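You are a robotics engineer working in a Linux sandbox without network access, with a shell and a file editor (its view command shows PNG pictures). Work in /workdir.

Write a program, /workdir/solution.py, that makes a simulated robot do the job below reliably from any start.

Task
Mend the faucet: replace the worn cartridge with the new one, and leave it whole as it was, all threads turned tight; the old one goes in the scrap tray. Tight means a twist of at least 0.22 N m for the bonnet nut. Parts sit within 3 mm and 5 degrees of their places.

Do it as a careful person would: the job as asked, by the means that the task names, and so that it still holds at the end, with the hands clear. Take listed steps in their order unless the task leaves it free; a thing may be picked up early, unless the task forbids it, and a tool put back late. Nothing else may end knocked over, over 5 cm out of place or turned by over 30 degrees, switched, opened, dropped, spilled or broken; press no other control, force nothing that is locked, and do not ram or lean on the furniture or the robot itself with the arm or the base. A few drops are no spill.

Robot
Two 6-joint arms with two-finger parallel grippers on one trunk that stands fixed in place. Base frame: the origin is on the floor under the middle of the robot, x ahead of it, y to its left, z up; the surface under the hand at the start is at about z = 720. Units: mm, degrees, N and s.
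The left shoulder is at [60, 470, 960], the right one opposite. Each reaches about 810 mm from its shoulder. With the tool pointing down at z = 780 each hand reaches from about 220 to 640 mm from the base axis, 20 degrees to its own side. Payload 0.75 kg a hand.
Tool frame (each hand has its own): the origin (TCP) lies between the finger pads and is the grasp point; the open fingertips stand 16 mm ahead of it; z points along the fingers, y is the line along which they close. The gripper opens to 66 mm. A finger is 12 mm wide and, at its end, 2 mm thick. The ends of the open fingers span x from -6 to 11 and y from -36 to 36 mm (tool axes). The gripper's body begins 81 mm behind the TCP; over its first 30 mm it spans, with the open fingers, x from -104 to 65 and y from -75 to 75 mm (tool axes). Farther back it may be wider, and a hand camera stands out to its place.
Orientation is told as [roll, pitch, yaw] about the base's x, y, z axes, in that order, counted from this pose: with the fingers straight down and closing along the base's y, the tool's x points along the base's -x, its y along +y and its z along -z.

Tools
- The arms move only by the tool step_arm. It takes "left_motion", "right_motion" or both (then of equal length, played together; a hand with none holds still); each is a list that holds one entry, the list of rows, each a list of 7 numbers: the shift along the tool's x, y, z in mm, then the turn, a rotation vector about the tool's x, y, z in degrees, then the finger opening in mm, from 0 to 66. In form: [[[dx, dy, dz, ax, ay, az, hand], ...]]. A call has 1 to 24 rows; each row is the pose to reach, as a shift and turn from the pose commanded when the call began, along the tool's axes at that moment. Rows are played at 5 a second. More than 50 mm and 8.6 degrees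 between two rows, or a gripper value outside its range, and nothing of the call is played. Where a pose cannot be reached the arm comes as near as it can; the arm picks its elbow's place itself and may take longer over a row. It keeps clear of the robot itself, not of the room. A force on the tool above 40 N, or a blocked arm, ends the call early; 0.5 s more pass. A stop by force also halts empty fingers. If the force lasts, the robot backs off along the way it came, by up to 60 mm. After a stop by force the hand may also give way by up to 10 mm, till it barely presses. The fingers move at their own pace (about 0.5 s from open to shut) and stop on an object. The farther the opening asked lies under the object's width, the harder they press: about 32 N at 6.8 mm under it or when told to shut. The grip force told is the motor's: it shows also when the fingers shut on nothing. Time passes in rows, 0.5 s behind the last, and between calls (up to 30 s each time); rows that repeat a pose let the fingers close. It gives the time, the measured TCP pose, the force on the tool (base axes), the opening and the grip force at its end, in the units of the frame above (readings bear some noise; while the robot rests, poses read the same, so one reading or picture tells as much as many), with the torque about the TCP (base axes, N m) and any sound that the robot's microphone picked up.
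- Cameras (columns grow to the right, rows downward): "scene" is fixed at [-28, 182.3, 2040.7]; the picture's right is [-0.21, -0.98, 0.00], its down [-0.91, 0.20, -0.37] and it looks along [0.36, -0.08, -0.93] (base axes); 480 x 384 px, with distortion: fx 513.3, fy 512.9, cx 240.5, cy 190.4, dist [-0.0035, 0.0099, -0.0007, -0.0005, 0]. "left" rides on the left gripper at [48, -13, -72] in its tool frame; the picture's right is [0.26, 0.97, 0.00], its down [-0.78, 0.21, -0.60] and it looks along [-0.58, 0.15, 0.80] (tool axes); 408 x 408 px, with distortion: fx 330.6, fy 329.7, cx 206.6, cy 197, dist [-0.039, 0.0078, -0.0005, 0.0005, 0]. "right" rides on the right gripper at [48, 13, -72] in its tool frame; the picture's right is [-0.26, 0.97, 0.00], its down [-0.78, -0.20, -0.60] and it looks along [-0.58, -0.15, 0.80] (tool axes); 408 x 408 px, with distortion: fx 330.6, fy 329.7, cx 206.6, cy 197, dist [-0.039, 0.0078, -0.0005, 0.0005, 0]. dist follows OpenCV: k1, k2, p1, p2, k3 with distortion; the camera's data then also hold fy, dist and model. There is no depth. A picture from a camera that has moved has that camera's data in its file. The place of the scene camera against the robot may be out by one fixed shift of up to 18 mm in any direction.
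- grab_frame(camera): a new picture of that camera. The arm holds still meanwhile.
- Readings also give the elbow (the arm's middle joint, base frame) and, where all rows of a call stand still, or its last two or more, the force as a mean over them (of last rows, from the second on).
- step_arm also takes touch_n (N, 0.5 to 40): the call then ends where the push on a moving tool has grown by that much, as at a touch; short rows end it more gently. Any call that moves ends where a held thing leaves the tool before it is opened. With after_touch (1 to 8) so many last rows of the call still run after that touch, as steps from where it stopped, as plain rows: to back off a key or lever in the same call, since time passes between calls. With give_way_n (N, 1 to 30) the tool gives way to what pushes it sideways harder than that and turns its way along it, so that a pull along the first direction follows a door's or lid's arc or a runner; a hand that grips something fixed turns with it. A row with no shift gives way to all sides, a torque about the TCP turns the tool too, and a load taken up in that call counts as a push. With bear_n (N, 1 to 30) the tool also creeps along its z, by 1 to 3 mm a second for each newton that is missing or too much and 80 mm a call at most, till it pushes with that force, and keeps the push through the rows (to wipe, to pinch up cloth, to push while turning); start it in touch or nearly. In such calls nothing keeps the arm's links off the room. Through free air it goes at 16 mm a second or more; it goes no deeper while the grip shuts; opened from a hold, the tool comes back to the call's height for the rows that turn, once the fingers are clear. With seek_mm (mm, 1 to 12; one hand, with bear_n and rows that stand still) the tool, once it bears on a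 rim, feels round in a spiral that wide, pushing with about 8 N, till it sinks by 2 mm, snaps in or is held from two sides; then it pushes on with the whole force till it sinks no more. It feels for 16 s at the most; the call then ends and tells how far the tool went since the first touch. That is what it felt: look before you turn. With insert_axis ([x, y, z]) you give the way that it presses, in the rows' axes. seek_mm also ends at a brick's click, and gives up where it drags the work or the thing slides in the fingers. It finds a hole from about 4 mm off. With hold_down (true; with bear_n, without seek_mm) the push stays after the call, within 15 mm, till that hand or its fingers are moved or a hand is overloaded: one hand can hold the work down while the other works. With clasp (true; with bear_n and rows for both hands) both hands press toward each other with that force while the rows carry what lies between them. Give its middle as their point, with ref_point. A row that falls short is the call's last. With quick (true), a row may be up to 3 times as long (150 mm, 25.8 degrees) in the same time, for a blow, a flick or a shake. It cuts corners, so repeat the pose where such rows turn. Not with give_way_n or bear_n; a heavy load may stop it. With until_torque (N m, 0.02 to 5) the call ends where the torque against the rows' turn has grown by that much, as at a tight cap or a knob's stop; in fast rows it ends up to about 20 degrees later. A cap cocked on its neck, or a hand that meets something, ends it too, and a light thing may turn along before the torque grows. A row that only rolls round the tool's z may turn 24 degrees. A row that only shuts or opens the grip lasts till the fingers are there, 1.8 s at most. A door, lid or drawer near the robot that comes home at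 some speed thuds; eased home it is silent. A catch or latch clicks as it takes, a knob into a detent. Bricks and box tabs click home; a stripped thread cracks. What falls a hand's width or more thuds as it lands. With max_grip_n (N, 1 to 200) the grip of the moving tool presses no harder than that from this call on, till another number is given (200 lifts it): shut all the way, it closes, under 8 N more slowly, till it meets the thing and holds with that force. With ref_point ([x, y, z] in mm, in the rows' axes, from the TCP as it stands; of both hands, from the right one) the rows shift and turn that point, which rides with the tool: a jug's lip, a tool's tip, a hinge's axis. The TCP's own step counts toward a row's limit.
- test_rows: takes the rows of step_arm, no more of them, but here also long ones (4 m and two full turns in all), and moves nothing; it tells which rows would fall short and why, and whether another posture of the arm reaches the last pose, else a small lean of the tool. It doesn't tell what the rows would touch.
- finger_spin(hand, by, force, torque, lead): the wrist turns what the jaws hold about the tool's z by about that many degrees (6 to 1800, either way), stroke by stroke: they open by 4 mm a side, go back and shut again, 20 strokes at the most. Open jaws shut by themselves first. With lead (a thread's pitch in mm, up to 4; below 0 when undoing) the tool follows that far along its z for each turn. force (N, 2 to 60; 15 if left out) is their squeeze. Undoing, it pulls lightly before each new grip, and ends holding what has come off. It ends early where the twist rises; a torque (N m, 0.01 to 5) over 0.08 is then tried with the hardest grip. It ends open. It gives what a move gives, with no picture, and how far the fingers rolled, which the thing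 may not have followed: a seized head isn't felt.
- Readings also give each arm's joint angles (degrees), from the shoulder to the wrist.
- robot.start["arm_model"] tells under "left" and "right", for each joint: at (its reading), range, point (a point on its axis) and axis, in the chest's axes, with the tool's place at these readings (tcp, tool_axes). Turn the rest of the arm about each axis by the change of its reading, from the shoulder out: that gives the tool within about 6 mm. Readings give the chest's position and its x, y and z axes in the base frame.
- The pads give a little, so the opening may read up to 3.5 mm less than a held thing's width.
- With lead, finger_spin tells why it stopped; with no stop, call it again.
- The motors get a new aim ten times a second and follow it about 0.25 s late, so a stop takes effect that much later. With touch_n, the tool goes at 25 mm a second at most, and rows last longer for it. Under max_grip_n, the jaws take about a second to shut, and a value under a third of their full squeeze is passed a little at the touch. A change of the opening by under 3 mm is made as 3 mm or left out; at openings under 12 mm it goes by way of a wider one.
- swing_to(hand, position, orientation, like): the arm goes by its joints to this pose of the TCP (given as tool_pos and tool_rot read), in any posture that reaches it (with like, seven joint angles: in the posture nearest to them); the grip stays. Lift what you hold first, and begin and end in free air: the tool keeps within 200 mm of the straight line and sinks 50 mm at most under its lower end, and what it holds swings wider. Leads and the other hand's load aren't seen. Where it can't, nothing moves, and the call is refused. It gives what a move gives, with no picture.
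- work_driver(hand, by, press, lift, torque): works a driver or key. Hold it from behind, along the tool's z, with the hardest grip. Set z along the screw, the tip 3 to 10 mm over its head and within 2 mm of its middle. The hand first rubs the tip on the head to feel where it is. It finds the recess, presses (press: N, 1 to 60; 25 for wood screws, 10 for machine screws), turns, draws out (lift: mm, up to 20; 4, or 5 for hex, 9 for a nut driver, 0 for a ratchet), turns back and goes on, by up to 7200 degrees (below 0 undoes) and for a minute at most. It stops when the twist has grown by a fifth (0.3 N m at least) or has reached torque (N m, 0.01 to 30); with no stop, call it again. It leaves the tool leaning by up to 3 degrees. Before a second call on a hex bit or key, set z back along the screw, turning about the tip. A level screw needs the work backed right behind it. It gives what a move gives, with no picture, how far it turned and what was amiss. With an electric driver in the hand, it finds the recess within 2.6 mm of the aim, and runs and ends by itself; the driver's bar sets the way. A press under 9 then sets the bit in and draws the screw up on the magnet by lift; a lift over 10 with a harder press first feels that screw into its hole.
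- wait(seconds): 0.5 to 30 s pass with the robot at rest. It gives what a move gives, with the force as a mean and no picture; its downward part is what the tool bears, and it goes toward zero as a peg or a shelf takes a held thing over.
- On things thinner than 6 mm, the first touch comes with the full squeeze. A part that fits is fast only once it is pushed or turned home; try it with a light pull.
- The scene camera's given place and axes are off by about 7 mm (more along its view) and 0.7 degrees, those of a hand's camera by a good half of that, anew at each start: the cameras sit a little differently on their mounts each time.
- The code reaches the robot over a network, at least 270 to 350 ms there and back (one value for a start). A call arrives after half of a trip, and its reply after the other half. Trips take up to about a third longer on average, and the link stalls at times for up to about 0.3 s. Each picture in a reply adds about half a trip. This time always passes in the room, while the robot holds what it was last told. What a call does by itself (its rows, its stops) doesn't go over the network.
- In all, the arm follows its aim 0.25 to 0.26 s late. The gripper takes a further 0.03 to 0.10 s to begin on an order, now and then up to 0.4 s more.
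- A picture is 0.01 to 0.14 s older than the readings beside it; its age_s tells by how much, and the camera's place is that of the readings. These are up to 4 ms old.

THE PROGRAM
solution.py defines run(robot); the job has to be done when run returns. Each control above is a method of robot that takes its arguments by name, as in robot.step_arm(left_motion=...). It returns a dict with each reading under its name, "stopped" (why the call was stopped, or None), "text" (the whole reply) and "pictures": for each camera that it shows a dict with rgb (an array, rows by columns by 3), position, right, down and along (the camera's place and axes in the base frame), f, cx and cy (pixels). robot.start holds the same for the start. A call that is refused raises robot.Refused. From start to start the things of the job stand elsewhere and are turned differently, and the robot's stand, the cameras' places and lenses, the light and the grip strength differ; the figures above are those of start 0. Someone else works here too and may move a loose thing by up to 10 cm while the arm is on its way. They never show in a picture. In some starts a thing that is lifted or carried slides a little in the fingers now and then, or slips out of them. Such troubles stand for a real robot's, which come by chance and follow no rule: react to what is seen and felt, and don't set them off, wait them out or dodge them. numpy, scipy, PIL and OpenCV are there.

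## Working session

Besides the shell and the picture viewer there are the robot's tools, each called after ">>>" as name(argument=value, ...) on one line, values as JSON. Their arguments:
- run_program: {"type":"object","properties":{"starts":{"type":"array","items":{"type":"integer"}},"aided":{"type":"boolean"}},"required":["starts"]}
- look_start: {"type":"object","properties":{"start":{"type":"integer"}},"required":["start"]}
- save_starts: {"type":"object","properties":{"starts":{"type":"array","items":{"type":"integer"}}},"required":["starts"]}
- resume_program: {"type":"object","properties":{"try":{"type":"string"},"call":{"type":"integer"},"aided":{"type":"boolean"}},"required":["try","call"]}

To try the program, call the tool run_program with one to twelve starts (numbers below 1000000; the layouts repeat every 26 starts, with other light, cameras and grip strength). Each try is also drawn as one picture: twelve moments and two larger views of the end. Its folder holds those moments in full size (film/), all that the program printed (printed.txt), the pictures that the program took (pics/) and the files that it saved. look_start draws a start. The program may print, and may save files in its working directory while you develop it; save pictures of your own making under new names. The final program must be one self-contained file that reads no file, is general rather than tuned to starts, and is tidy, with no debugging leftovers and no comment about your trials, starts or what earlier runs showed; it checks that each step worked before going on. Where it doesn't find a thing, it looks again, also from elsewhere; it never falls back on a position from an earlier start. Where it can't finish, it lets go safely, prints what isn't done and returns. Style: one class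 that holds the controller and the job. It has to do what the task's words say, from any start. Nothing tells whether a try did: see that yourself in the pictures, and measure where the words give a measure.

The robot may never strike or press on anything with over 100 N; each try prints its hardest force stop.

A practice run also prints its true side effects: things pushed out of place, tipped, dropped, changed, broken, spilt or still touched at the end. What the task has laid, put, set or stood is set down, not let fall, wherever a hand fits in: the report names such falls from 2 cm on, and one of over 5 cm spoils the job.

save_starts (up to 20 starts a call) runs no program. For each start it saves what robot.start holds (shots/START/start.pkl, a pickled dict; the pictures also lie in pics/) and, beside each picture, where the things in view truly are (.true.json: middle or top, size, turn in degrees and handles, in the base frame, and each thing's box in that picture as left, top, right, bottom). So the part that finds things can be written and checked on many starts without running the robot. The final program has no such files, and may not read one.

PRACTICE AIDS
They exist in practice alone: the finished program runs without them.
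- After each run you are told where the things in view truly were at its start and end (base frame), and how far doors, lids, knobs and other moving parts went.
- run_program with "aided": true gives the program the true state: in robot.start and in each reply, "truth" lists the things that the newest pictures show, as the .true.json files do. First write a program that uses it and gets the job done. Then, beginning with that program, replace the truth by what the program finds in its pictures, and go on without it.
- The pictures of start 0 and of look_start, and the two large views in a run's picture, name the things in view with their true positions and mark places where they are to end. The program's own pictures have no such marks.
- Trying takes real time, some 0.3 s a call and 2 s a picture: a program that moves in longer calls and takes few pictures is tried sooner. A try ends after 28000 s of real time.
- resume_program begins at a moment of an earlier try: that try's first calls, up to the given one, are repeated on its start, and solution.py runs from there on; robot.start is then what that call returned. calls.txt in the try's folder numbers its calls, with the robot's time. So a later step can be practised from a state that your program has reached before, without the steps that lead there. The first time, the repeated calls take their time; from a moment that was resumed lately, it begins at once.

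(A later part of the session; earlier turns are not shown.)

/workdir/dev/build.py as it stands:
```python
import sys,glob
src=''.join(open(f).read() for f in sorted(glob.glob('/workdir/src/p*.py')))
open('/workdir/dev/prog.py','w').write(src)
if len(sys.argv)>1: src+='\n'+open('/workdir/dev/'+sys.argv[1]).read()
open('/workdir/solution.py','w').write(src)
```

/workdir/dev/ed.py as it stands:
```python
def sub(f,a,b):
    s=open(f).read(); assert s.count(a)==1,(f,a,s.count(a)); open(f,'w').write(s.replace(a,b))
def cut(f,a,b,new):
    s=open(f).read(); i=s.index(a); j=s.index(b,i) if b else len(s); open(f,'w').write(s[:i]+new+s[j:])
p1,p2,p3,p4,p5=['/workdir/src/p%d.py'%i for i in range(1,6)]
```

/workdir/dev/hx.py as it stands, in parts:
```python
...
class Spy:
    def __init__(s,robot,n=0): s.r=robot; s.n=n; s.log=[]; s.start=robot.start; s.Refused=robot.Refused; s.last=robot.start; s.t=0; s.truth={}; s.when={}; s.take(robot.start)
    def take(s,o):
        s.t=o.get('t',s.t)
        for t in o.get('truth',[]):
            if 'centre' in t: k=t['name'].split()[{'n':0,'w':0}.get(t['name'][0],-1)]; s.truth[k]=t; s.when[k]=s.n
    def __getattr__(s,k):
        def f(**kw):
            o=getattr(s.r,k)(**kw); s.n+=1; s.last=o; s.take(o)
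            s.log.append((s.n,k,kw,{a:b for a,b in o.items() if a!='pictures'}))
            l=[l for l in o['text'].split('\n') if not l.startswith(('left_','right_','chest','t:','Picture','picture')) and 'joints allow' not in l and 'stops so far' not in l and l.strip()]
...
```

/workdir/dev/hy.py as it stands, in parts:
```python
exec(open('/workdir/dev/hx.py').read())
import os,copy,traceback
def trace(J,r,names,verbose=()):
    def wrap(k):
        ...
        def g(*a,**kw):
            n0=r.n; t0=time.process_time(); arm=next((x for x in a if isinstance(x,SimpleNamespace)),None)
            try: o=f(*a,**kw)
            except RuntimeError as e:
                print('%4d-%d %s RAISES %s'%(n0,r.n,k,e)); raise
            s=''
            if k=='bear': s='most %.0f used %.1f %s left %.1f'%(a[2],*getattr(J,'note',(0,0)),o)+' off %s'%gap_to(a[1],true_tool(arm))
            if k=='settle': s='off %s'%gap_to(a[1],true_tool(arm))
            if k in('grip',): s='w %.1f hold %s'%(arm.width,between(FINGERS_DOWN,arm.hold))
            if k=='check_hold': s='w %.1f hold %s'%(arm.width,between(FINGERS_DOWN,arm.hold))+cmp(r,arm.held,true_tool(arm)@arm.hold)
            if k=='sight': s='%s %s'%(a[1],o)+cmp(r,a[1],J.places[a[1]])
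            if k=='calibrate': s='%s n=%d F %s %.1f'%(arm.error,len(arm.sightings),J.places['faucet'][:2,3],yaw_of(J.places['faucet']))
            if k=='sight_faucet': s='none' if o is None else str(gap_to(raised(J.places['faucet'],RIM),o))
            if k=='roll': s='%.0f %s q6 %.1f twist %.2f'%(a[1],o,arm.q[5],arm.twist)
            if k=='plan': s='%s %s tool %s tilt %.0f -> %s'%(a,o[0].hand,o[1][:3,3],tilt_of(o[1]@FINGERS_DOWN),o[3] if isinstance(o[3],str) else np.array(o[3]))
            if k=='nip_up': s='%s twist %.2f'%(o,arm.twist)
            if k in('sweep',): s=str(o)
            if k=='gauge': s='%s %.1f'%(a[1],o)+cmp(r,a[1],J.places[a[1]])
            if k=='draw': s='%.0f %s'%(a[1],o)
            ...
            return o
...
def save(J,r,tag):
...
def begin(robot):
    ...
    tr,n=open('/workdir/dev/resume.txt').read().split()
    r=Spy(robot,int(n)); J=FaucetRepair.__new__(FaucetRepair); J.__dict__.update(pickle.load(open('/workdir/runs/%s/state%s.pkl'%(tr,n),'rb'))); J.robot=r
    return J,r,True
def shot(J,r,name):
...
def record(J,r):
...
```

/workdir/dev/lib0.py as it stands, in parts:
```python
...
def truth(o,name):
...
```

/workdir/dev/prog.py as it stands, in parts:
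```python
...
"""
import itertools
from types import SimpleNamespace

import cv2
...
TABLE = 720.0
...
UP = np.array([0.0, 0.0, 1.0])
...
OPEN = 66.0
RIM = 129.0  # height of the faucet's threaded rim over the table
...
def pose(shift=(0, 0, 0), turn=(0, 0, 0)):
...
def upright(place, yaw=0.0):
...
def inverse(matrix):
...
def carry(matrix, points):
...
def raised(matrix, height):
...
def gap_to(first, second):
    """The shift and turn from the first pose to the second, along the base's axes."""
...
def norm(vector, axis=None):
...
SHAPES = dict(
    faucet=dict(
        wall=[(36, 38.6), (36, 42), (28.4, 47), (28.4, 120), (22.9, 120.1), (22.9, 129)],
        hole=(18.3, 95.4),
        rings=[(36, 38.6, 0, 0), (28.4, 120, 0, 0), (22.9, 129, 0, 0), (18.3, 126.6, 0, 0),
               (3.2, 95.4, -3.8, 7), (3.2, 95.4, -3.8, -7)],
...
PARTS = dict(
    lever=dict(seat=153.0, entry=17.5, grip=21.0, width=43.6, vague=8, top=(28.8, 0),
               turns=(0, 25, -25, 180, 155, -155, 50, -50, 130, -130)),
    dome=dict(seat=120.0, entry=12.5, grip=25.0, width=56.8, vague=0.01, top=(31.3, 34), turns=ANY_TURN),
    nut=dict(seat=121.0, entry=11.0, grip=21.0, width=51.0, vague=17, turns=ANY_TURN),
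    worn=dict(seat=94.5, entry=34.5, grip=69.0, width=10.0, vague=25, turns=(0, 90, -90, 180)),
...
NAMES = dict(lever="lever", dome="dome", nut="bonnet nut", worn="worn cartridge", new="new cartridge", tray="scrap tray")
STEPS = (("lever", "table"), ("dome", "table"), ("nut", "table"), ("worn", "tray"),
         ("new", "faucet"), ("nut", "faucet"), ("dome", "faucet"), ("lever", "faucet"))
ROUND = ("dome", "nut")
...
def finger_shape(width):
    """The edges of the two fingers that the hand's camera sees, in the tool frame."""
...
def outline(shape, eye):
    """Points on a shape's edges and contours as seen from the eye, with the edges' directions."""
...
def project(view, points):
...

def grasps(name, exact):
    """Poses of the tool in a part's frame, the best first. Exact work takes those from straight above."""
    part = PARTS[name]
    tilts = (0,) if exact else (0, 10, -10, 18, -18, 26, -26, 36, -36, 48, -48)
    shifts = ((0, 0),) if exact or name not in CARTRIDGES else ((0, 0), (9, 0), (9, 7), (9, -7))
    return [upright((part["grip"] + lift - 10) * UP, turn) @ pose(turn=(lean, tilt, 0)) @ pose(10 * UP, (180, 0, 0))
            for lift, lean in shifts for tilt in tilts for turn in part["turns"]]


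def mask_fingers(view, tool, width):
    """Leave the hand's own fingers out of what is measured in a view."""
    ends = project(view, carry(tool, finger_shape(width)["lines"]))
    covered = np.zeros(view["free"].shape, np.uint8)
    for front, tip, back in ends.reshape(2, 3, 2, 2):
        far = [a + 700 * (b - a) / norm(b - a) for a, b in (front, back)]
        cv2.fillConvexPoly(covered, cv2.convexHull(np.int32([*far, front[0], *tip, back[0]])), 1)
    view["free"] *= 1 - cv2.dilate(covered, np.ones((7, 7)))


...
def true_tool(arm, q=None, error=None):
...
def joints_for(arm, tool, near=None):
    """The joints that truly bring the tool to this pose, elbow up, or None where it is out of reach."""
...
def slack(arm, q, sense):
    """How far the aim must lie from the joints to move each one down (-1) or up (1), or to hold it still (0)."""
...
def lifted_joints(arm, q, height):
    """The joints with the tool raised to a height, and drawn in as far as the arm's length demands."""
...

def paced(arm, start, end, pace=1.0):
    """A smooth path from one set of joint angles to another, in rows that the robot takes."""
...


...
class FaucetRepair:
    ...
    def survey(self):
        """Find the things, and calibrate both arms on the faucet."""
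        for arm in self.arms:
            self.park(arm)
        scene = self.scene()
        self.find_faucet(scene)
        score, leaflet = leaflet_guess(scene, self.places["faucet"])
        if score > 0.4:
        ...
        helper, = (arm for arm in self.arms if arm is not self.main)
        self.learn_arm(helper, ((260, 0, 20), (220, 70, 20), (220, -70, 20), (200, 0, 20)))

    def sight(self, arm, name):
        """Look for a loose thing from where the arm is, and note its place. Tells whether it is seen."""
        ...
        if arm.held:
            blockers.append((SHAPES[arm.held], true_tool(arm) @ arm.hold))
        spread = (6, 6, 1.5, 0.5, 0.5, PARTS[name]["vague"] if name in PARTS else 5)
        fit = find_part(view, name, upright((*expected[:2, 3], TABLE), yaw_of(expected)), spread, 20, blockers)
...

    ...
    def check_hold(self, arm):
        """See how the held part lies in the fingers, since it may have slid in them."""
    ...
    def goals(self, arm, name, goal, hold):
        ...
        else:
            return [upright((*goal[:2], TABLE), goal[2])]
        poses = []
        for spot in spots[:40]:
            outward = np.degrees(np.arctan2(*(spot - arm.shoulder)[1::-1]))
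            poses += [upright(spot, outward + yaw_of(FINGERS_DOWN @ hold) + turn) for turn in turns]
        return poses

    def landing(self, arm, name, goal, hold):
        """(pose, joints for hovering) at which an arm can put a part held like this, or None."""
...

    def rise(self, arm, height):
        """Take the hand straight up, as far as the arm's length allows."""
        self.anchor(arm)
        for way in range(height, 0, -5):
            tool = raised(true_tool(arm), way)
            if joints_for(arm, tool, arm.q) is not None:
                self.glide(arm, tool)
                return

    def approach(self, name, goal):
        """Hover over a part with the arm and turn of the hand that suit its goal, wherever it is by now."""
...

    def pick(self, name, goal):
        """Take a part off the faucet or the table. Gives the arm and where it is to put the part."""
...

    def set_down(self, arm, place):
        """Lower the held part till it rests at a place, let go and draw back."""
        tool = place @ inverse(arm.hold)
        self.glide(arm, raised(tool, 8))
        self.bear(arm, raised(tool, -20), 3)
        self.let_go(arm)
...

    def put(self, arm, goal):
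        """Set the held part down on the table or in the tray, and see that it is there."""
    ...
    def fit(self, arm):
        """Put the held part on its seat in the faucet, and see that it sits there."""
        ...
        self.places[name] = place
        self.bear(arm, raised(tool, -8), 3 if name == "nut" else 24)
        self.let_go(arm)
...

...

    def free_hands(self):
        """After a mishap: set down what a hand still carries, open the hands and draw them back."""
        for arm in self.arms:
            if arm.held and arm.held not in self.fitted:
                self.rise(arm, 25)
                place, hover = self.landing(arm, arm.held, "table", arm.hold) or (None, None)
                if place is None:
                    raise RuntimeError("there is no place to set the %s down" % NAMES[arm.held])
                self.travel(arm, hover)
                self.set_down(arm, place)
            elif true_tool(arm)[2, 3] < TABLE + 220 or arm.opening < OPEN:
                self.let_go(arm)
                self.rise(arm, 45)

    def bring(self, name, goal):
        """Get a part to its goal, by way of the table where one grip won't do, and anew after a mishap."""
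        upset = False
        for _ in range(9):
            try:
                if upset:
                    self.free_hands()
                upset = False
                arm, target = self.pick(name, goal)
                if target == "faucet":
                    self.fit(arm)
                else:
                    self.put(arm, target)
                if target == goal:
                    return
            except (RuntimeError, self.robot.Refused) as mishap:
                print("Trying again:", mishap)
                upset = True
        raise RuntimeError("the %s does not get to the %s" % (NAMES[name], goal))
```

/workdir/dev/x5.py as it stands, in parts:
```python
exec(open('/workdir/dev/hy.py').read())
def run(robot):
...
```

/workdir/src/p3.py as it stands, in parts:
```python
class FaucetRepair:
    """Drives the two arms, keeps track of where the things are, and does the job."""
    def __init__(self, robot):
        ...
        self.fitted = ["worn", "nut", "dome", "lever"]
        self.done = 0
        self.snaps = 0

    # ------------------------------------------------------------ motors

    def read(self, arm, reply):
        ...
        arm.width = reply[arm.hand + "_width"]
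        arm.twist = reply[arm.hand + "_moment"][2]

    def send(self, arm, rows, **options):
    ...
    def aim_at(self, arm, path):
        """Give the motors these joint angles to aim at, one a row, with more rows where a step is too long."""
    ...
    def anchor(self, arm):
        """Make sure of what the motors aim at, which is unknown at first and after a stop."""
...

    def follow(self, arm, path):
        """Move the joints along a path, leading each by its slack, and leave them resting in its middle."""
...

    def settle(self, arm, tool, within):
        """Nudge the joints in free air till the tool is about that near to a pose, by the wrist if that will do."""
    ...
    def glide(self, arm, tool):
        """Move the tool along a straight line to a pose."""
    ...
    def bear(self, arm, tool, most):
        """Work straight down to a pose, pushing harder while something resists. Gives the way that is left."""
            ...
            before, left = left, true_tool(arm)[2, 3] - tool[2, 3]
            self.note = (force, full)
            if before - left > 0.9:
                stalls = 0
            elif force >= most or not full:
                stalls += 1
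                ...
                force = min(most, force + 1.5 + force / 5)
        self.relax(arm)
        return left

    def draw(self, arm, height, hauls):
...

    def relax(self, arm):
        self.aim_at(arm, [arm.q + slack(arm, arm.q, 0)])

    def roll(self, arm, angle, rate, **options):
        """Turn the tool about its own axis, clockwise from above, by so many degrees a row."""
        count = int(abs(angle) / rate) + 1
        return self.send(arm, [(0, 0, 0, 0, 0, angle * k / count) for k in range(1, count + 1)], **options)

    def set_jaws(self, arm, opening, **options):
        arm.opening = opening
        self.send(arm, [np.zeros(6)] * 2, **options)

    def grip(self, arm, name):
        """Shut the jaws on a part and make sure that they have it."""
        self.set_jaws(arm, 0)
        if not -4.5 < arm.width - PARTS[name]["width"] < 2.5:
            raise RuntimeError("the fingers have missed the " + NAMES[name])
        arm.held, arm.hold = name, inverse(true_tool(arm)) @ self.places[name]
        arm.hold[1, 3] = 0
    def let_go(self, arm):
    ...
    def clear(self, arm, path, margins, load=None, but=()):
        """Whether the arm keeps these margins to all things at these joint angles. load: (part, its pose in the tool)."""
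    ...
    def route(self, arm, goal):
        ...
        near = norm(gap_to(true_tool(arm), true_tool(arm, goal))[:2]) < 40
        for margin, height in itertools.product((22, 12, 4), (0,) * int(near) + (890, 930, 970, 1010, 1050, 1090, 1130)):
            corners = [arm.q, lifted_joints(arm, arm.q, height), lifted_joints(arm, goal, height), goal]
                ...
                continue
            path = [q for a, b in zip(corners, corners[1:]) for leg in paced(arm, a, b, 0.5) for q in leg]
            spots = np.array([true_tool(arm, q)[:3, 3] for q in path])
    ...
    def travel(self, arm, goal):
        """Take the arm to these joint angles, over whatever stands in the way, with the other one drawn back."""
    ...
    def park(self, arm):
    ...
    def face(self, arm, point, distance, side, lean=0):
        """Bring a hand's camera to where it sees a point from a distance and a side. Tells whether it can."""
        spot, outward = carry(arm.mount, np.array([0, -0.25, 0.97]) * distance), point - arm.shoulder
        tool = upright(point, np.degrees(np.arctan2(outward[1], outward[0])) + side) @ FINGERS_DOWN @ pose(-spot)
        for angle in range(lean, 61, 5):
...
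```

View /workdir/dev/s.png

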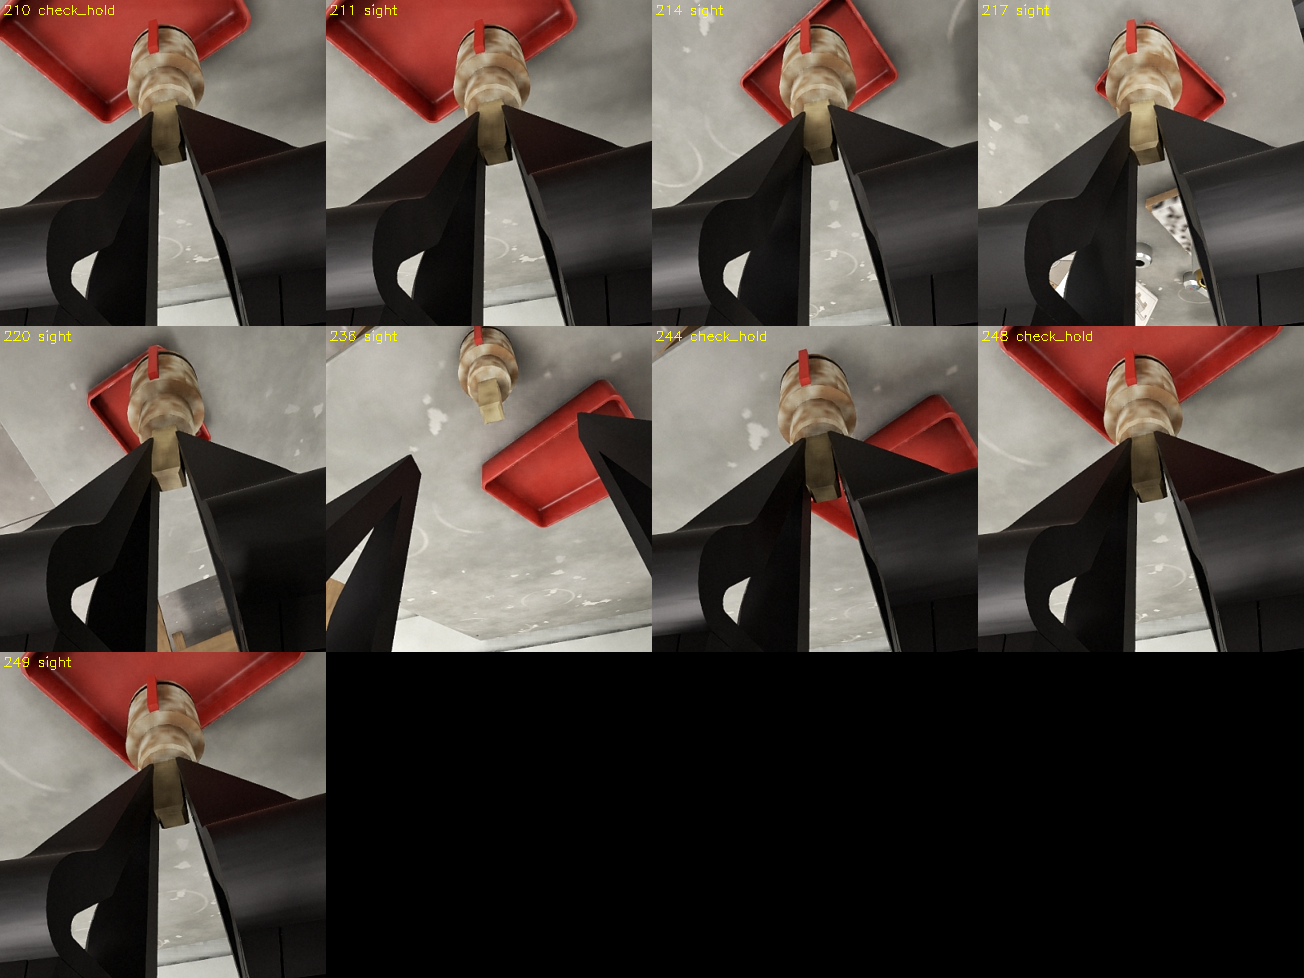

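```bash
cd /workdir; cat > /tmp/e.py <<'E'
import sys; sys.path.insert(0,'/workdir/dev')
from ed import *
# --- p1: variation of grasps
sub(p1,'''def grasps(name, exact):
    """Poses of the tool in a part's frame, the best first. Exact work takes those from straight above."""
    part = PARTS[name]
''','''def grasps(name, exact, variant):
    """Poses of the tool in a part's frame. Exact work takes those from straight above; variant 0 has the best first."""
    part = PARTS[name]
    turns = np.roll(part["turns"], -variant * (len(part["turns"]) // 4))
''')
sub(p1,'for turn in part["turns"]]','for turn in turns]')
# --- p2
sub(p2,'''def mask_fingers(view, tool, width):
    """Leave the hand's own fingers out of what is measured in a view."""
    ends = project(view, carry(tool, finger_shape(width)["lines"]))
    covered = np.zeros(view["free"].shape, np.uint8)
    for front, tip, back in ends.reshape(2, 3, 2, 2):
        far = [a + 700 * (b - a) / norm(b - a) for a, b in (front, back)]
        cv2.fillConvexPoly(covered, cv2.convexHull(np.int32([*far, front[0], *tip, back[0]])), 1)
    view["free"] *= 1 - cv2.dilate(covered, np.ones((7, 7)))
''','''def mask(view, pixels):
    """Leave what lies between these pixels out of what is measured in a view."""
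    covered = cv2.fillConvexPoly(np.zeros(view["free"].shape, np.uint8), cv2.convexHull(np.int32(pixels)), 1)
    view["free"] *= 1 - cv2.dilate(covered, np.ones((7, 7)))


def mask_fingers(view, tool, width):
    for front, tip, back in project(view, carry(tool, finger_shape(width)["lines"])).reshape(2, 3, 2, 2):
        mask(view, [*(a + 700 * (b - a) / norm(b - a) for a, b in (front, back)), front[0], *tip, back[0]])
''')
sub(p2,'''def paced(''','''def backed_joints(arm, q, way):
    """The joints with a leaning tool drawn back on the level, out from under what it has reached under."""
    tool = true_tool(arm, q)
    return joints_for(arm, pose(-way * tool[:3, 2] * (1, 1, 0)) @ tool, q) if way else q


def paced(''')
# --- p3
sub(p3,'''        self.done = 0
        self.snaps = 0
''','''        self.snaps = 0
        self.variant = 0
''')
sub(p3,'''        arm.twist = reply[arm.hand + "_moment"][2]
''','''        arm.push, arm.twist = reply[arm.hand + "_ft_force"][2], reply[arm.hand + "_moment"][2]
''')
cut(p3,'    def follow(','    def settle(','''    def relax(self, arm):
        """Take all push or pull off the tool. The robot may have eased it off unasked, so the aim is set anew."""
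        arm.anchored = False
        self.anchor(arm)

    def follow(self, arm, path):
        """Move the joints along a path, leading each by its slack, and tell whether they come to rest at its end."""
        self.anchor(arm)
        sense, aims = np.zeros(6), []
        for before, q in zip([arm.q] + path, path):
            sense = np.clip(sense + (q - before) / 0.04, -1, 1)
            aims.append(q + slack(arm, q, sense))
        self.aim_at(arm, aims + aims[-1:] * 2 + [path[-1] + slack(arm, path[-1], 0)])
        gap = gap_to(true_tool(arm), true_tool(arm, path[-1]))
        arm.anchored &= norm(gap[:3]) < 20 and norm(gap[3:]) < 3.5
        return arm.anchored

''')
sub(p3,'''            self.note = (force, full)
''','')
sub(p3,'elif force >= most or not full:','elif force >= most or not full or arm.push > 33:')
sub(p3,'''            self.relax(arm)
            self.anchor(arm)
''','''            self.relax(arm)
''')
cut(p3,'''    def relax(self, arm):
        self.aim_at''','    def roll(','')
cut(p3,'''        for margin, height in itertools.product((22''','''            path = [q for a, b''','''        heights = (0,) * int(near) + (890, 930, 970, 1010, 1050, 1090, 1130)
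        for margin, back, height in itertools.product((22, 12, 4, -3), ((0, 0), (110, 0), (0, 110)), heights):
            first, last = (backed_joints(arm, q, way) for q, way in zip((arm.q, goal), back))
            if first is None or last is None:
                continue
            corners = [arm.q, first, lifted_joints(arm, first, height), lifted_joints(arm, last, height), last, goal]
            if any(q is None for q in corners):
                continue
''')
sub(p3,'''        spot, outward = carry(arm.mount, np.array([0, -0.25, 0.97]) * distance), point - arm.shoulder
''','''        line = np.array([0.31, -0.31, 0.9] if arm.held else [0, -0.25, 0.97])
        spot, outward = carry(arm.mount, line * distance), point - arm.shoulder
''')
# --- p4
sub(p4,'''            blockers.append((SHAPES[arm.held], true_tool(arm) @ arm.hold))
''','''            mask(view, project(view, carry(true_tool(arm) @ arm.hold, outline(SHAPES[arm.held], UP)[0])))
''')
sub(p4,'''            return [upright((*goal[:2], TABLE), goal[2])]
''','''            return [upright((*goal[:2], TABLE), goal[2] + turn) for turn in (turns if name in ROUND else (0, 8, -8))]
''')
sub(p4,'grasps(name, exact)','grasps(name, exact, self.variant)')
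# --- p5
cut(p5,'    def rise(','    def approach(','''    def rise(self, arm, height):
        """Take the hand straight up, as far as the arm's length and the spout allow."""
        for way in range(height, 0, -5):
            tool = raised(true_tool(arm), way)
            q = joints_for(arm, tool, arm.q)
            if q is not None and (tool[2, 3] - way > TABLE + RIM or self.clear(arm, [q], 4, but=[*PARTS, "tray"])):
                self.glide(arm, tool)
                return

''')
sub(p5,'''    def set_down(self, arm, place):
        """Lower the held part till it rests at a place, let go and draw back."""
        tool = place @ inverse(arm.hold)
        self.glide(arm, raised(tool, 8))
''','''    def set_down(self, arm, place, doubt=8):
        """Lower the held part, the last bit by feel, till it rests at a place; let go and draw back."""
        tool = place @ inverse(arm.hold)
        self.glide(arm, raised(tool, doubt))
''')
sub(p5,'''self.bear(arm, raised(tool, -8), 3 if name == "nut" else 24)''','''self.bear(arm, raised(tool, -3 if name == "new" else -8), 3 if name == "nut" else 24)''')
cut(p5,'    def free_hands(',None,'''    def free_hands(self):
        """After a mishap: set down what a hand still carries, open the hands and draw them back."""
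        for arm in self.arms:
            if arm.held and arm.held not in self.fitted:
                self.rise(arm, 25)
                with suppress(RuntimeError):
                    self.check_hold(arm)
                place, hover = self.landing(arm, arm.held, "table", arm.hold) or (None, None)
                if place is None:
                    raise RuntimeError("there is no place to set the %s down" % NAMES[arm.held])
                self.travel(arm, hover)
                self.set_down(arm, place, 28)
            elif true_tool(arm)[2, 3] < TABLE + 220 or arm.opening < OPEN:
                self.let_go(arm)
                self.rise(arm, 45)

    def bring(self, name, goal):
        """Move a part toward its goal. Tells whether it is there, and not just on the table for a new grip."""
        arm, target = self.pick(name, goal)
        if target == "faucet":
            self.fit(arm)
        else:
            self.put(arm, target)
        return target == goal

    def persist(self, step, *arguments):
        """Repeat a step till it tells that it is done. After a mishap the hands are freed, then the grip is varied."""
        mishaps, upset = 0, False
        for _ in range(10):
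            self.variant = max(0, mishaps - 1)
            try:
                if upset:
                    self.free_hands()
                upset = False
                if step(*arguments):
                    return True
            except Exception as mishap:
                print("Mishap:", mishap)
                mishaps, upset = mishaps + 1, True
        return False

    def withdraw(self):
        self.free_hands()
        for arm in self.arms:
            self.park(arm)
        return True

    def work(self):
        steps = list(STEPS)
        if self.persist(self.survey):
            while steps and self.persist(self.bring, *steps[0]):
                steps.pop(0)
        for name, goal in steps:
            print("Not done: the %s is not brought to the %s." % (NAMES[name], goal))
        if not self.persist(self.withdraw):
            print("Not done: the hands are not clear.")
        elif not steps:
            print("The faucet is mended, and the worn cartridge is in the scrap tray.")


def run(robot):
    FaucetRepair(robot).work()
''')
sub(p1,'import itertools\n','import itertools\nfrom contextlib import suppress\n')
sub(p4,'''(220, -70, 20), (200, 0, 20)))
''','''(220, -70, 20), (200, 0, 20)))
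        return True
''')
sub(p4,'''        for arm in self.arms:
            self.park(arm)
        scene''','''        for arm in self.arms:
            arm.sightings, arm.error = [], np.zeros(18)
            self.park(arm)
        scene''')
E
python /tmp/e.py
cat > dev/x4.py <<'E'
exec(open('/workdir/dev/hy.py').read())
def run(robot):
    import builtins
    out=open('trace.txt','w'); P=builtins.print
    def pr(*a,**k):
        k.pop('file',None); P(*a,file=out,flush=True,**k); s=str(a[0]) if a else ''
        if s.startswith(('Mishap','Not done','The faucet','JUMP','Trace')): P('[%d]'%globals().get('SPY',SimpleNamespace(n=0)).n,*[str(x)[:150] for x in a])
    globals()['print']=pr
    J,r,resumed=begin(robot); globals()['SPY']=r
    trace(J,r,'bear draw grip check_hold sight gauge plan enter sweep nip_up press_home free_hands'.split()); record(J,r)
    persist=J.persist; bring=J.bring; J.done=getattr(J,'done',0); skip=[J.done]
    def b(*a):
        save(J,r,a)
        try: return bring(*a)
        except (RuntimeError,robot.Refused): raise
        except Exception: pr('Trace',traceback.format_exc()[-150:]); P(traceback.format_exc(),file=out); raise
    def p(step,*a):
        if resumed and step==J.survey: return True
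        if a and skip[0]: skip[0]-=1; return True
        o=persist(step,*a); J.done+=bool(a); return o
    J.persist=p; J.bring=b
    J.work()
    pickle.dump(r.log,open('log.pkl','wb')); pickle.dump(r.views,open('views.pkl','wb'))
E
python - <<'E'
import sys; sys.path.insert(0,'/workdir/dev')
from ed import *
sub('/workdir/dev/hy.py',"s='most %.0f used %.1f %s left %.1f'%(a[2],*getattr(J,'note',(0,0)),o)","s='most %.0f left %.1f'%(a[2],o)")
sub('/workdir/dev/hy.py',"J.robot=r\n","J.robot=r; J.variant=0\n")
sub('/workdir/dev/hx.py',"[{'n':0,'w':0}.get(t['name'][0],-1)]; s.truth[k]=t; s.when[k]=s.n","""[{'n':0,'w':0}.get(t['name'][0],-1)]
            else: continue
            u=s.truth.get(k)
            if u and not any(a.held==k for a in getattr(s,'arms',[])) and (norm(np.array(u['centre'])-t['centre'])>12 or abs(u['tilt']-t['tilt'])>20): print('JUMP',k,s.when[k],u['centre'],'->',t['centre'],'tilt',t['tilt'])
            s.truth[k]=t; s.when[k]=s.n""")
sub('/workdir/dev/hx.py',"def __init__(s,robot,n=0): s.r=robot;","def __init__(s,robot,n=0): s.arms=[]; s.r=robot;")
sub('/workdir/dev/x4.py',"globals()['SPY']=r","globals()['SPY']=r; r.arms=J.arms")
E
python dev/build.py x4.py; python dev/tp.py 1 2 6 | cut -c1-250; echo "031_start2 325" > dev/resume.txt
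```

```text
1 1.3s lever/l[-125 -200] dome/l[-175  -50] nut/l[ -50 -150] worn/l[ 149   25] worn/r[  98  254] new/l~10[ 149   25] new/l nut/l dome/l lever/l
2 1.3s lever/l[ -25 -275] dome/l[175 -50] nut/l[ 174 -175] worn/l[ 175  150] worn/r[   9  290] new/l~10[ 175  150] new/l nut/l dome/l lever/l
6 1.3s lever/l[-100 -200] dome/l[-150  -25] nut/l[-149 -124] worn/l[ 149   25] worn/r[ 112  253] new/r~18[ 149   25] new/l nut/l dome/l lever/l
```

>>> resume_program(try="031_start2", call=325, aided=true)

```text
start 2: the program ran to its end; ended at 1013 s after 166 calls; force stops 2, the hardest at 41 N; side effects: none; picture: runs/032_start2/film.png
truly, at the start (base frame, mm): new cartridge middle [474.0, 20.0, 758.0], turned 44.0 degrees; trim dome middle [520.0, 150.0, 856.0], turned -90.0 degrees; faucet lever middle [489.0, 150.0, 892.0], turned -90.0 degrees; scrap tray top [510.0, -140.0, 724.0], turned -90.0 degrees; scrap tray middle [510.0, -140.0, 734.0], turned -90.0 degrees
truly, at the end (base frame, mm): trim dome middle [520.0, 150.0, 856.0], turned -132.0 degrees; faucet lever middle [489.0, 150.0, 892.0], turned -90.0 degrees; worn cartridge middle [512.0, -140.0, 763.0], turned -53.0 degrees; scrap tray top [510.0, -140.0, 724.0], turned -90.0 degrees
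[491] The faucet is mended, and the worn cartridge is in the scrap tray.
```

```bash
cd /workdir; cut -c1-200 runs/032_start2/trace.txt | head -40
```

```text
=== state 325 ('nut', 'faucet')
 325-325 t663 plan  ('nut', 'faucet') left tool [ 343.17  319.28  741.51] tilt 0 -> faucet
 327-328 t670 sight l nut True | est-true [-2.17 -3.12  0.55] yaw 17/-43 tilt 0/0
 328-328 t670 plan  ('nut', 'faucet') left tool [ 430.96  284.88  739.44] tilt 36 -> [341.44  -4.60   0.00]
   >> 331 step_arm stopped in row 8 (left hand): the force on the tool passed its limit at 40 N (the readings are from after the stop); the commanded pose is now the measured one ['stopped in row 8 (l
 333-334 t686 sight l nut True | est-true [-2.70 -3.54  0.52] yaw 17/-43 tilt 0/0
 337-338 t694 grip l w 49.8 hold [ -6.13   0.00 -17.86   5.14  35.42  16.52]
 339-340 t696 check_hold l w 49.8 hold [ -6.42  -0.09 -17.82   5.17  35.38  16.72] | est-true [-2.76 -3.71  0.11] yaw 17/-43 tilt 0/0
 345-346 t714 check_hold l w 49.9 hold [ -6.44  -0.11 -17.89   5.11  35.50  16.45] | est-true [-4.70 -2.41 -0.02] yaw -60/-120 tilt 0/0
 347-354 t726 bear l most 3 left 19.3 off [ 0.59 -1.43 19.31 -0.36 -0.16  0.04]
 356-357 t731 sight l nut True | est-true [-5.28 -2.39 -0.08] yaw -60/-120 tilt 0/0
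=== state 357 ('nut', 'faucet')
 357-357 t731 plan  ('nut', 'faucet') left tool [341.72  -6.39 740.72] tilt 0 -> faucet
 359-360 t740 sight l nut True | est-true [-4.93 -2.92  0.01] yaw -60/-120 tilt 0/0
 364-365 t750 grip l w 49.4 hold [ -0.15   0.00 -21.64   0.12   0.06 -60.00]
 366-367 t752 check_hold l w 49.4 hold [ -0.34  -0.04 -21.59  -0.04   0.24 -59.74] | est-true [-4.35 -2.92 -0.35] yaw -60/-120 tilt 0/0
 370-371 t761 check_hold l w 49.4 hold [ -0.35  -0.03 -21.63  -0.02   0.30 -59.63] | est-true [-3.79 -4.99 -0.14] yaw -59/-119 tilt 0/0
 375-382 t778 bear l most 4 left 1.0 off [-0.70  0.12  1.48  0.03  0.09 -0.03]
 371-382 t778 enter l 
 382-387 t785 bear l most 3 left 11.6 off [-0.43  0.16 11.61  0.01 -0.09  0.02]
 388-388 t786 sweep l [-120, 190]
 392-393 t796 grip l w 49.5 hold [  -0.43    0.00  -22.12    0.37    0.38 -179.70]
 400-401 t816 grip l w 50.2 hold [  -0.10    0.00  -21.05    0.32    0.22 -179.51]
 408-409 t838 grip l w 50.3 hold [  -0.52    0.00  -21.40    0.15    0.12 -179.33]
 416-417 t865 grip l w 49.8 hold [  -1.41    0.00  -20.40   -0.23    0.11 -179.32]
   >> 421 step_arm stopped in row 16 (left hand): the torque grew by the amount asked; the commanded pose is now the measured one ['stopped in row 16 (left hand): the torque grew by the amount asked; 
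 421-426 t893 nip_up l True twist 0.58
 430-430 t898 gauge  nut 0.1 | est-true [-3.65 -4.50  0.20] yaw -60/-176 tilt 0/0
=== state 430 ('dome', 'faucet')
 430-430 t898 plan  ('dome', 'faucet') left tool [ 342.80  193.51  745.23] tilt 0 -> faucet
 434-435 t913 sight l dome True | est-true [-3.24 -3.47  0.30] yaw 136/136 tilt 0/0
 437-438 t920 grip l w 55.1 hold [ -0.56   0.00 -26.56   0.30  -0.08 135.98]
 439-440 t922 check_hold l w 55.1 hold [ -0.01  -0.16 -26.61   0.10  -0.02 135.97] | est-true [-3.29 -3.75 -0.28] yaw 136/136 tilt 0/0
 443-444 t932 check_hold l w 55.1 hold [ -0.06  -0.15 -26.59   0.26  -0.01 135.80] | est-true [-3.88 -4.44  0.36] yaw 136/136 tilt 0/0
 445-449 t940 bear l most 4 left 0.9 off [-0.71  0.60  1.37  0.23  0.32  0.04]
 444-449 t940 enter l 
   >> 455 step_arm None ['heard: snap']
 449-456 t949 bear l most 24 left 6.5 off [-0.10  0.16  6.68 -0.19 -0.23 -0.07]
 459-459 t953 gauge  dome -0.2 | est-true [-3.65 -4.50  0.00] yaw 136/138 tilt 0/0
=== state 459 ('lever', 'faucet')
```

```bash
cd /workdir; python dev/build.py; python -m pyflakes solution.py 2>/dev/null | head
```

```text
(no output)
```

>>> run_program(starts=[108,109])

```text
start 108: the program ran to its end; ended at 812 s after 407 calls; force stops 0; side effects: none; picture: runs/033_start108/film.png
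truly, at the start (base frame, mm): new cartridge middle [295.0, 37.0, 758.0], turned 145.0 degrees; trim dome middle [420.0, 50.0, 856.0], turned -90.0 degrees; faucet lever middle [389.0, 50.0, 892.0], turned -90.0 degrees; scrap tray top [410.0, -240.0, 724.0], turned -90.0 degrees; scrap tray middle [410.0, -240.0, 734.0], turned -90.0 degrees
truly, at the end (base frame, mm): trim dome middle [420.0, 50.0, 856.0], turned -100.0 degrees; faucet lever middle [389.0, 50.0, 892.0], turned -90.0 degrees; worn cartridge middle [406.0, -237.0, 763.0], turned -57.0 degrees; scrap tray top [410.0, -240.0, 724.0], turned -90.0 degrees
The faucet is mended, and the worn cartridge is in the scrap tray.

start 109: the program ran to its end; ended at 934 s after 514 calls; force stops 0; side effects: none; picture: runs/033_start109/film.png
truly, at the start (base frame, mm): new cartridge middle [395.0, -177.0, 758.0], turned 148.0 degrees; trim dome middle [420.0, -50.0, 856.0], turned -90.0 degrees; faucet lever middle [389.0, -50.0, 892.0], turned -90.0 degrees; scrap tray top [410.0, -340.0, 724.0], turned -90.0 degrees; scrap tray middle [410.0, -340.0, 734.0], turned -90.0 degrees
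truly, at the end (base frame, mm): 
Mishap: the bonnet nut has slipped out of the fingers
Mishap: the bonnet nut is not seen in the fingers
Mishap: the bonnet nut is not seen in the fingers
Mishap: the bonnet nut is not seen in the fingers
Mishap: the bonnet nut is not seen in the fingers
Mishap: the bonnet nut is not seen in the fingers
Mishap: the bonnet nut is not seen in the fingers
Mishap: the bonnet nut is not seen in the fingers
Mishap: the bonnet nut is not seen in the fingers
Mishap: the bonnet nut is not seen in the fingers
Not done: the bonnet nut is not brought to the faucet.
Not done: the dome is not brought to the faucet.
Not done: the lever is not brought to the faucet.
```

View /workdir/runs/033_start109/film.png

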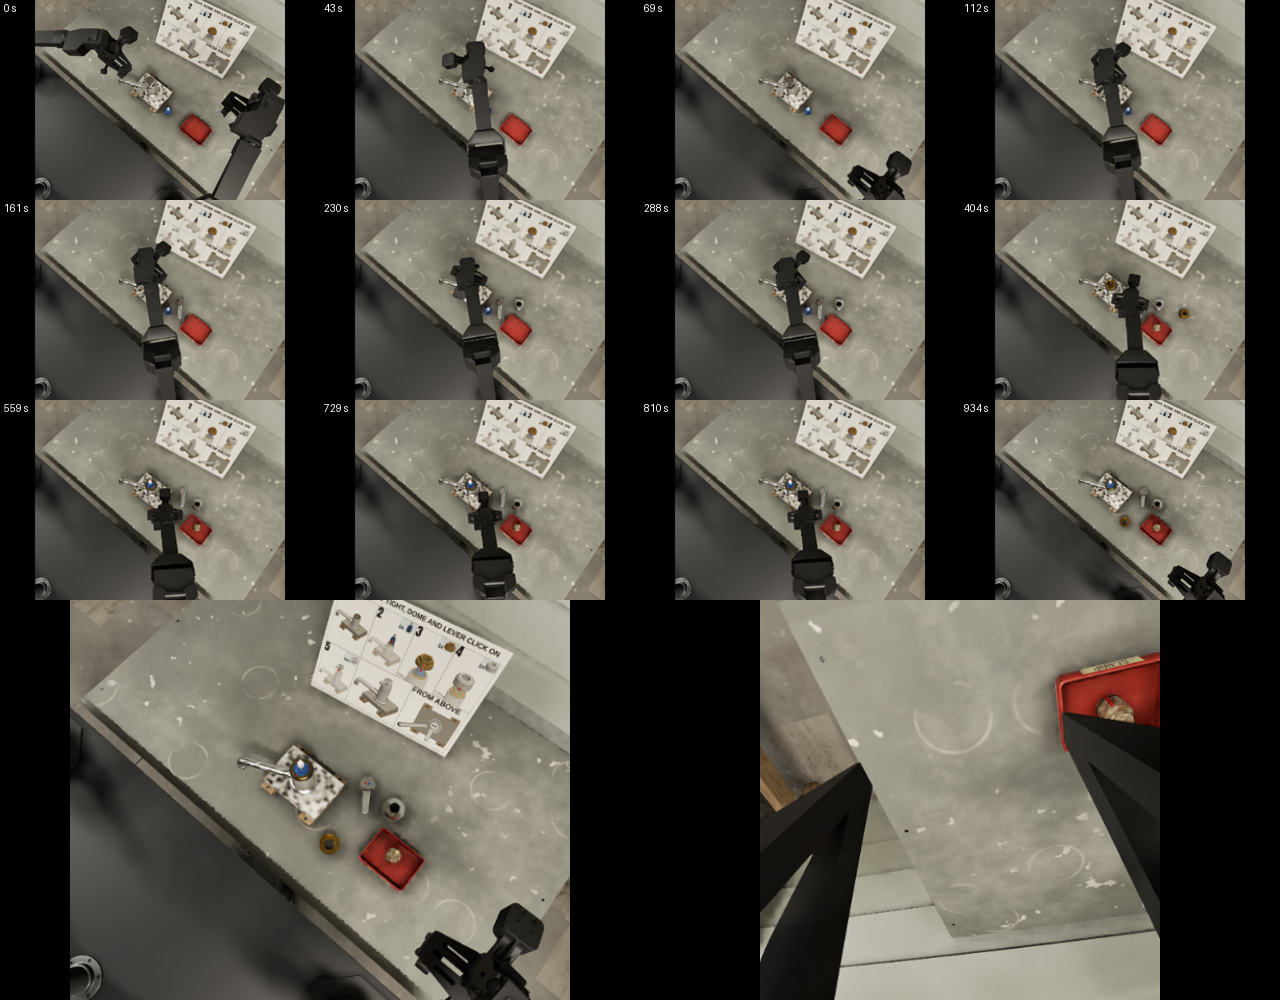

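```bash
cd /workdir; cp solution.py dev/valid_v1.py; sed -n '300,345p' runs/033_start109/calls.txt | cut -c1-200; ls runs/033_start109/pics | wc -l
```

```text
300 583.3 s step_arm
301 584.5 s step_arm
302 585.8 s step_arm
303 587.0 s step_arm
304 588.2 s step_arm
305 589.5 s step_arm
306 590.7 s step_arm
307 591.9 s step_arm
308 593.2 s step_arm
309 594.5 s step_arm
310 595.7 s step_arm
311 596.8 s swing_to
312 598.2 s step_arm
313 601.1 s step_arm
314 603.9 s step_arm
315 604.2 s grab_frame
316 606.9 s step_arm
317 608.9 s step_arm
318 610.8 s step_arm
319 613.0 s step_arm
320 613.3 s grab_frame
321 616.1 s step_arm
322 616.4 s grab_frame
323 619.9 s step_arm
324 621.9 s step_arm
325 623.1 s step_arm
326 624.4 s step_arm
327 625.6 s step_arm
328 626.8 s step_arm
329 628.0 s step_arm
330 629.3 s step_arm
331 630.5 s step_arm
332 631.7 s step_arm
333 632.9 s step_arm
334 634.2 s step_arm
335 635.4 s step_arm
336 636.6 s step_arm
337 637.9 s step_arm
338 639.1 s step_arm
339 640.1 s swing_to
340 641.6 s step_arm
341 644.2 s step_arm
342 648.7 s step_arm
343 649.0 s grab_frame
344 651.8 s step_arm
345 652.1 s grab_frame
146
```

```bash
cd /workdir; python dev/build.py x4.py
```

```text
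(no output)
```

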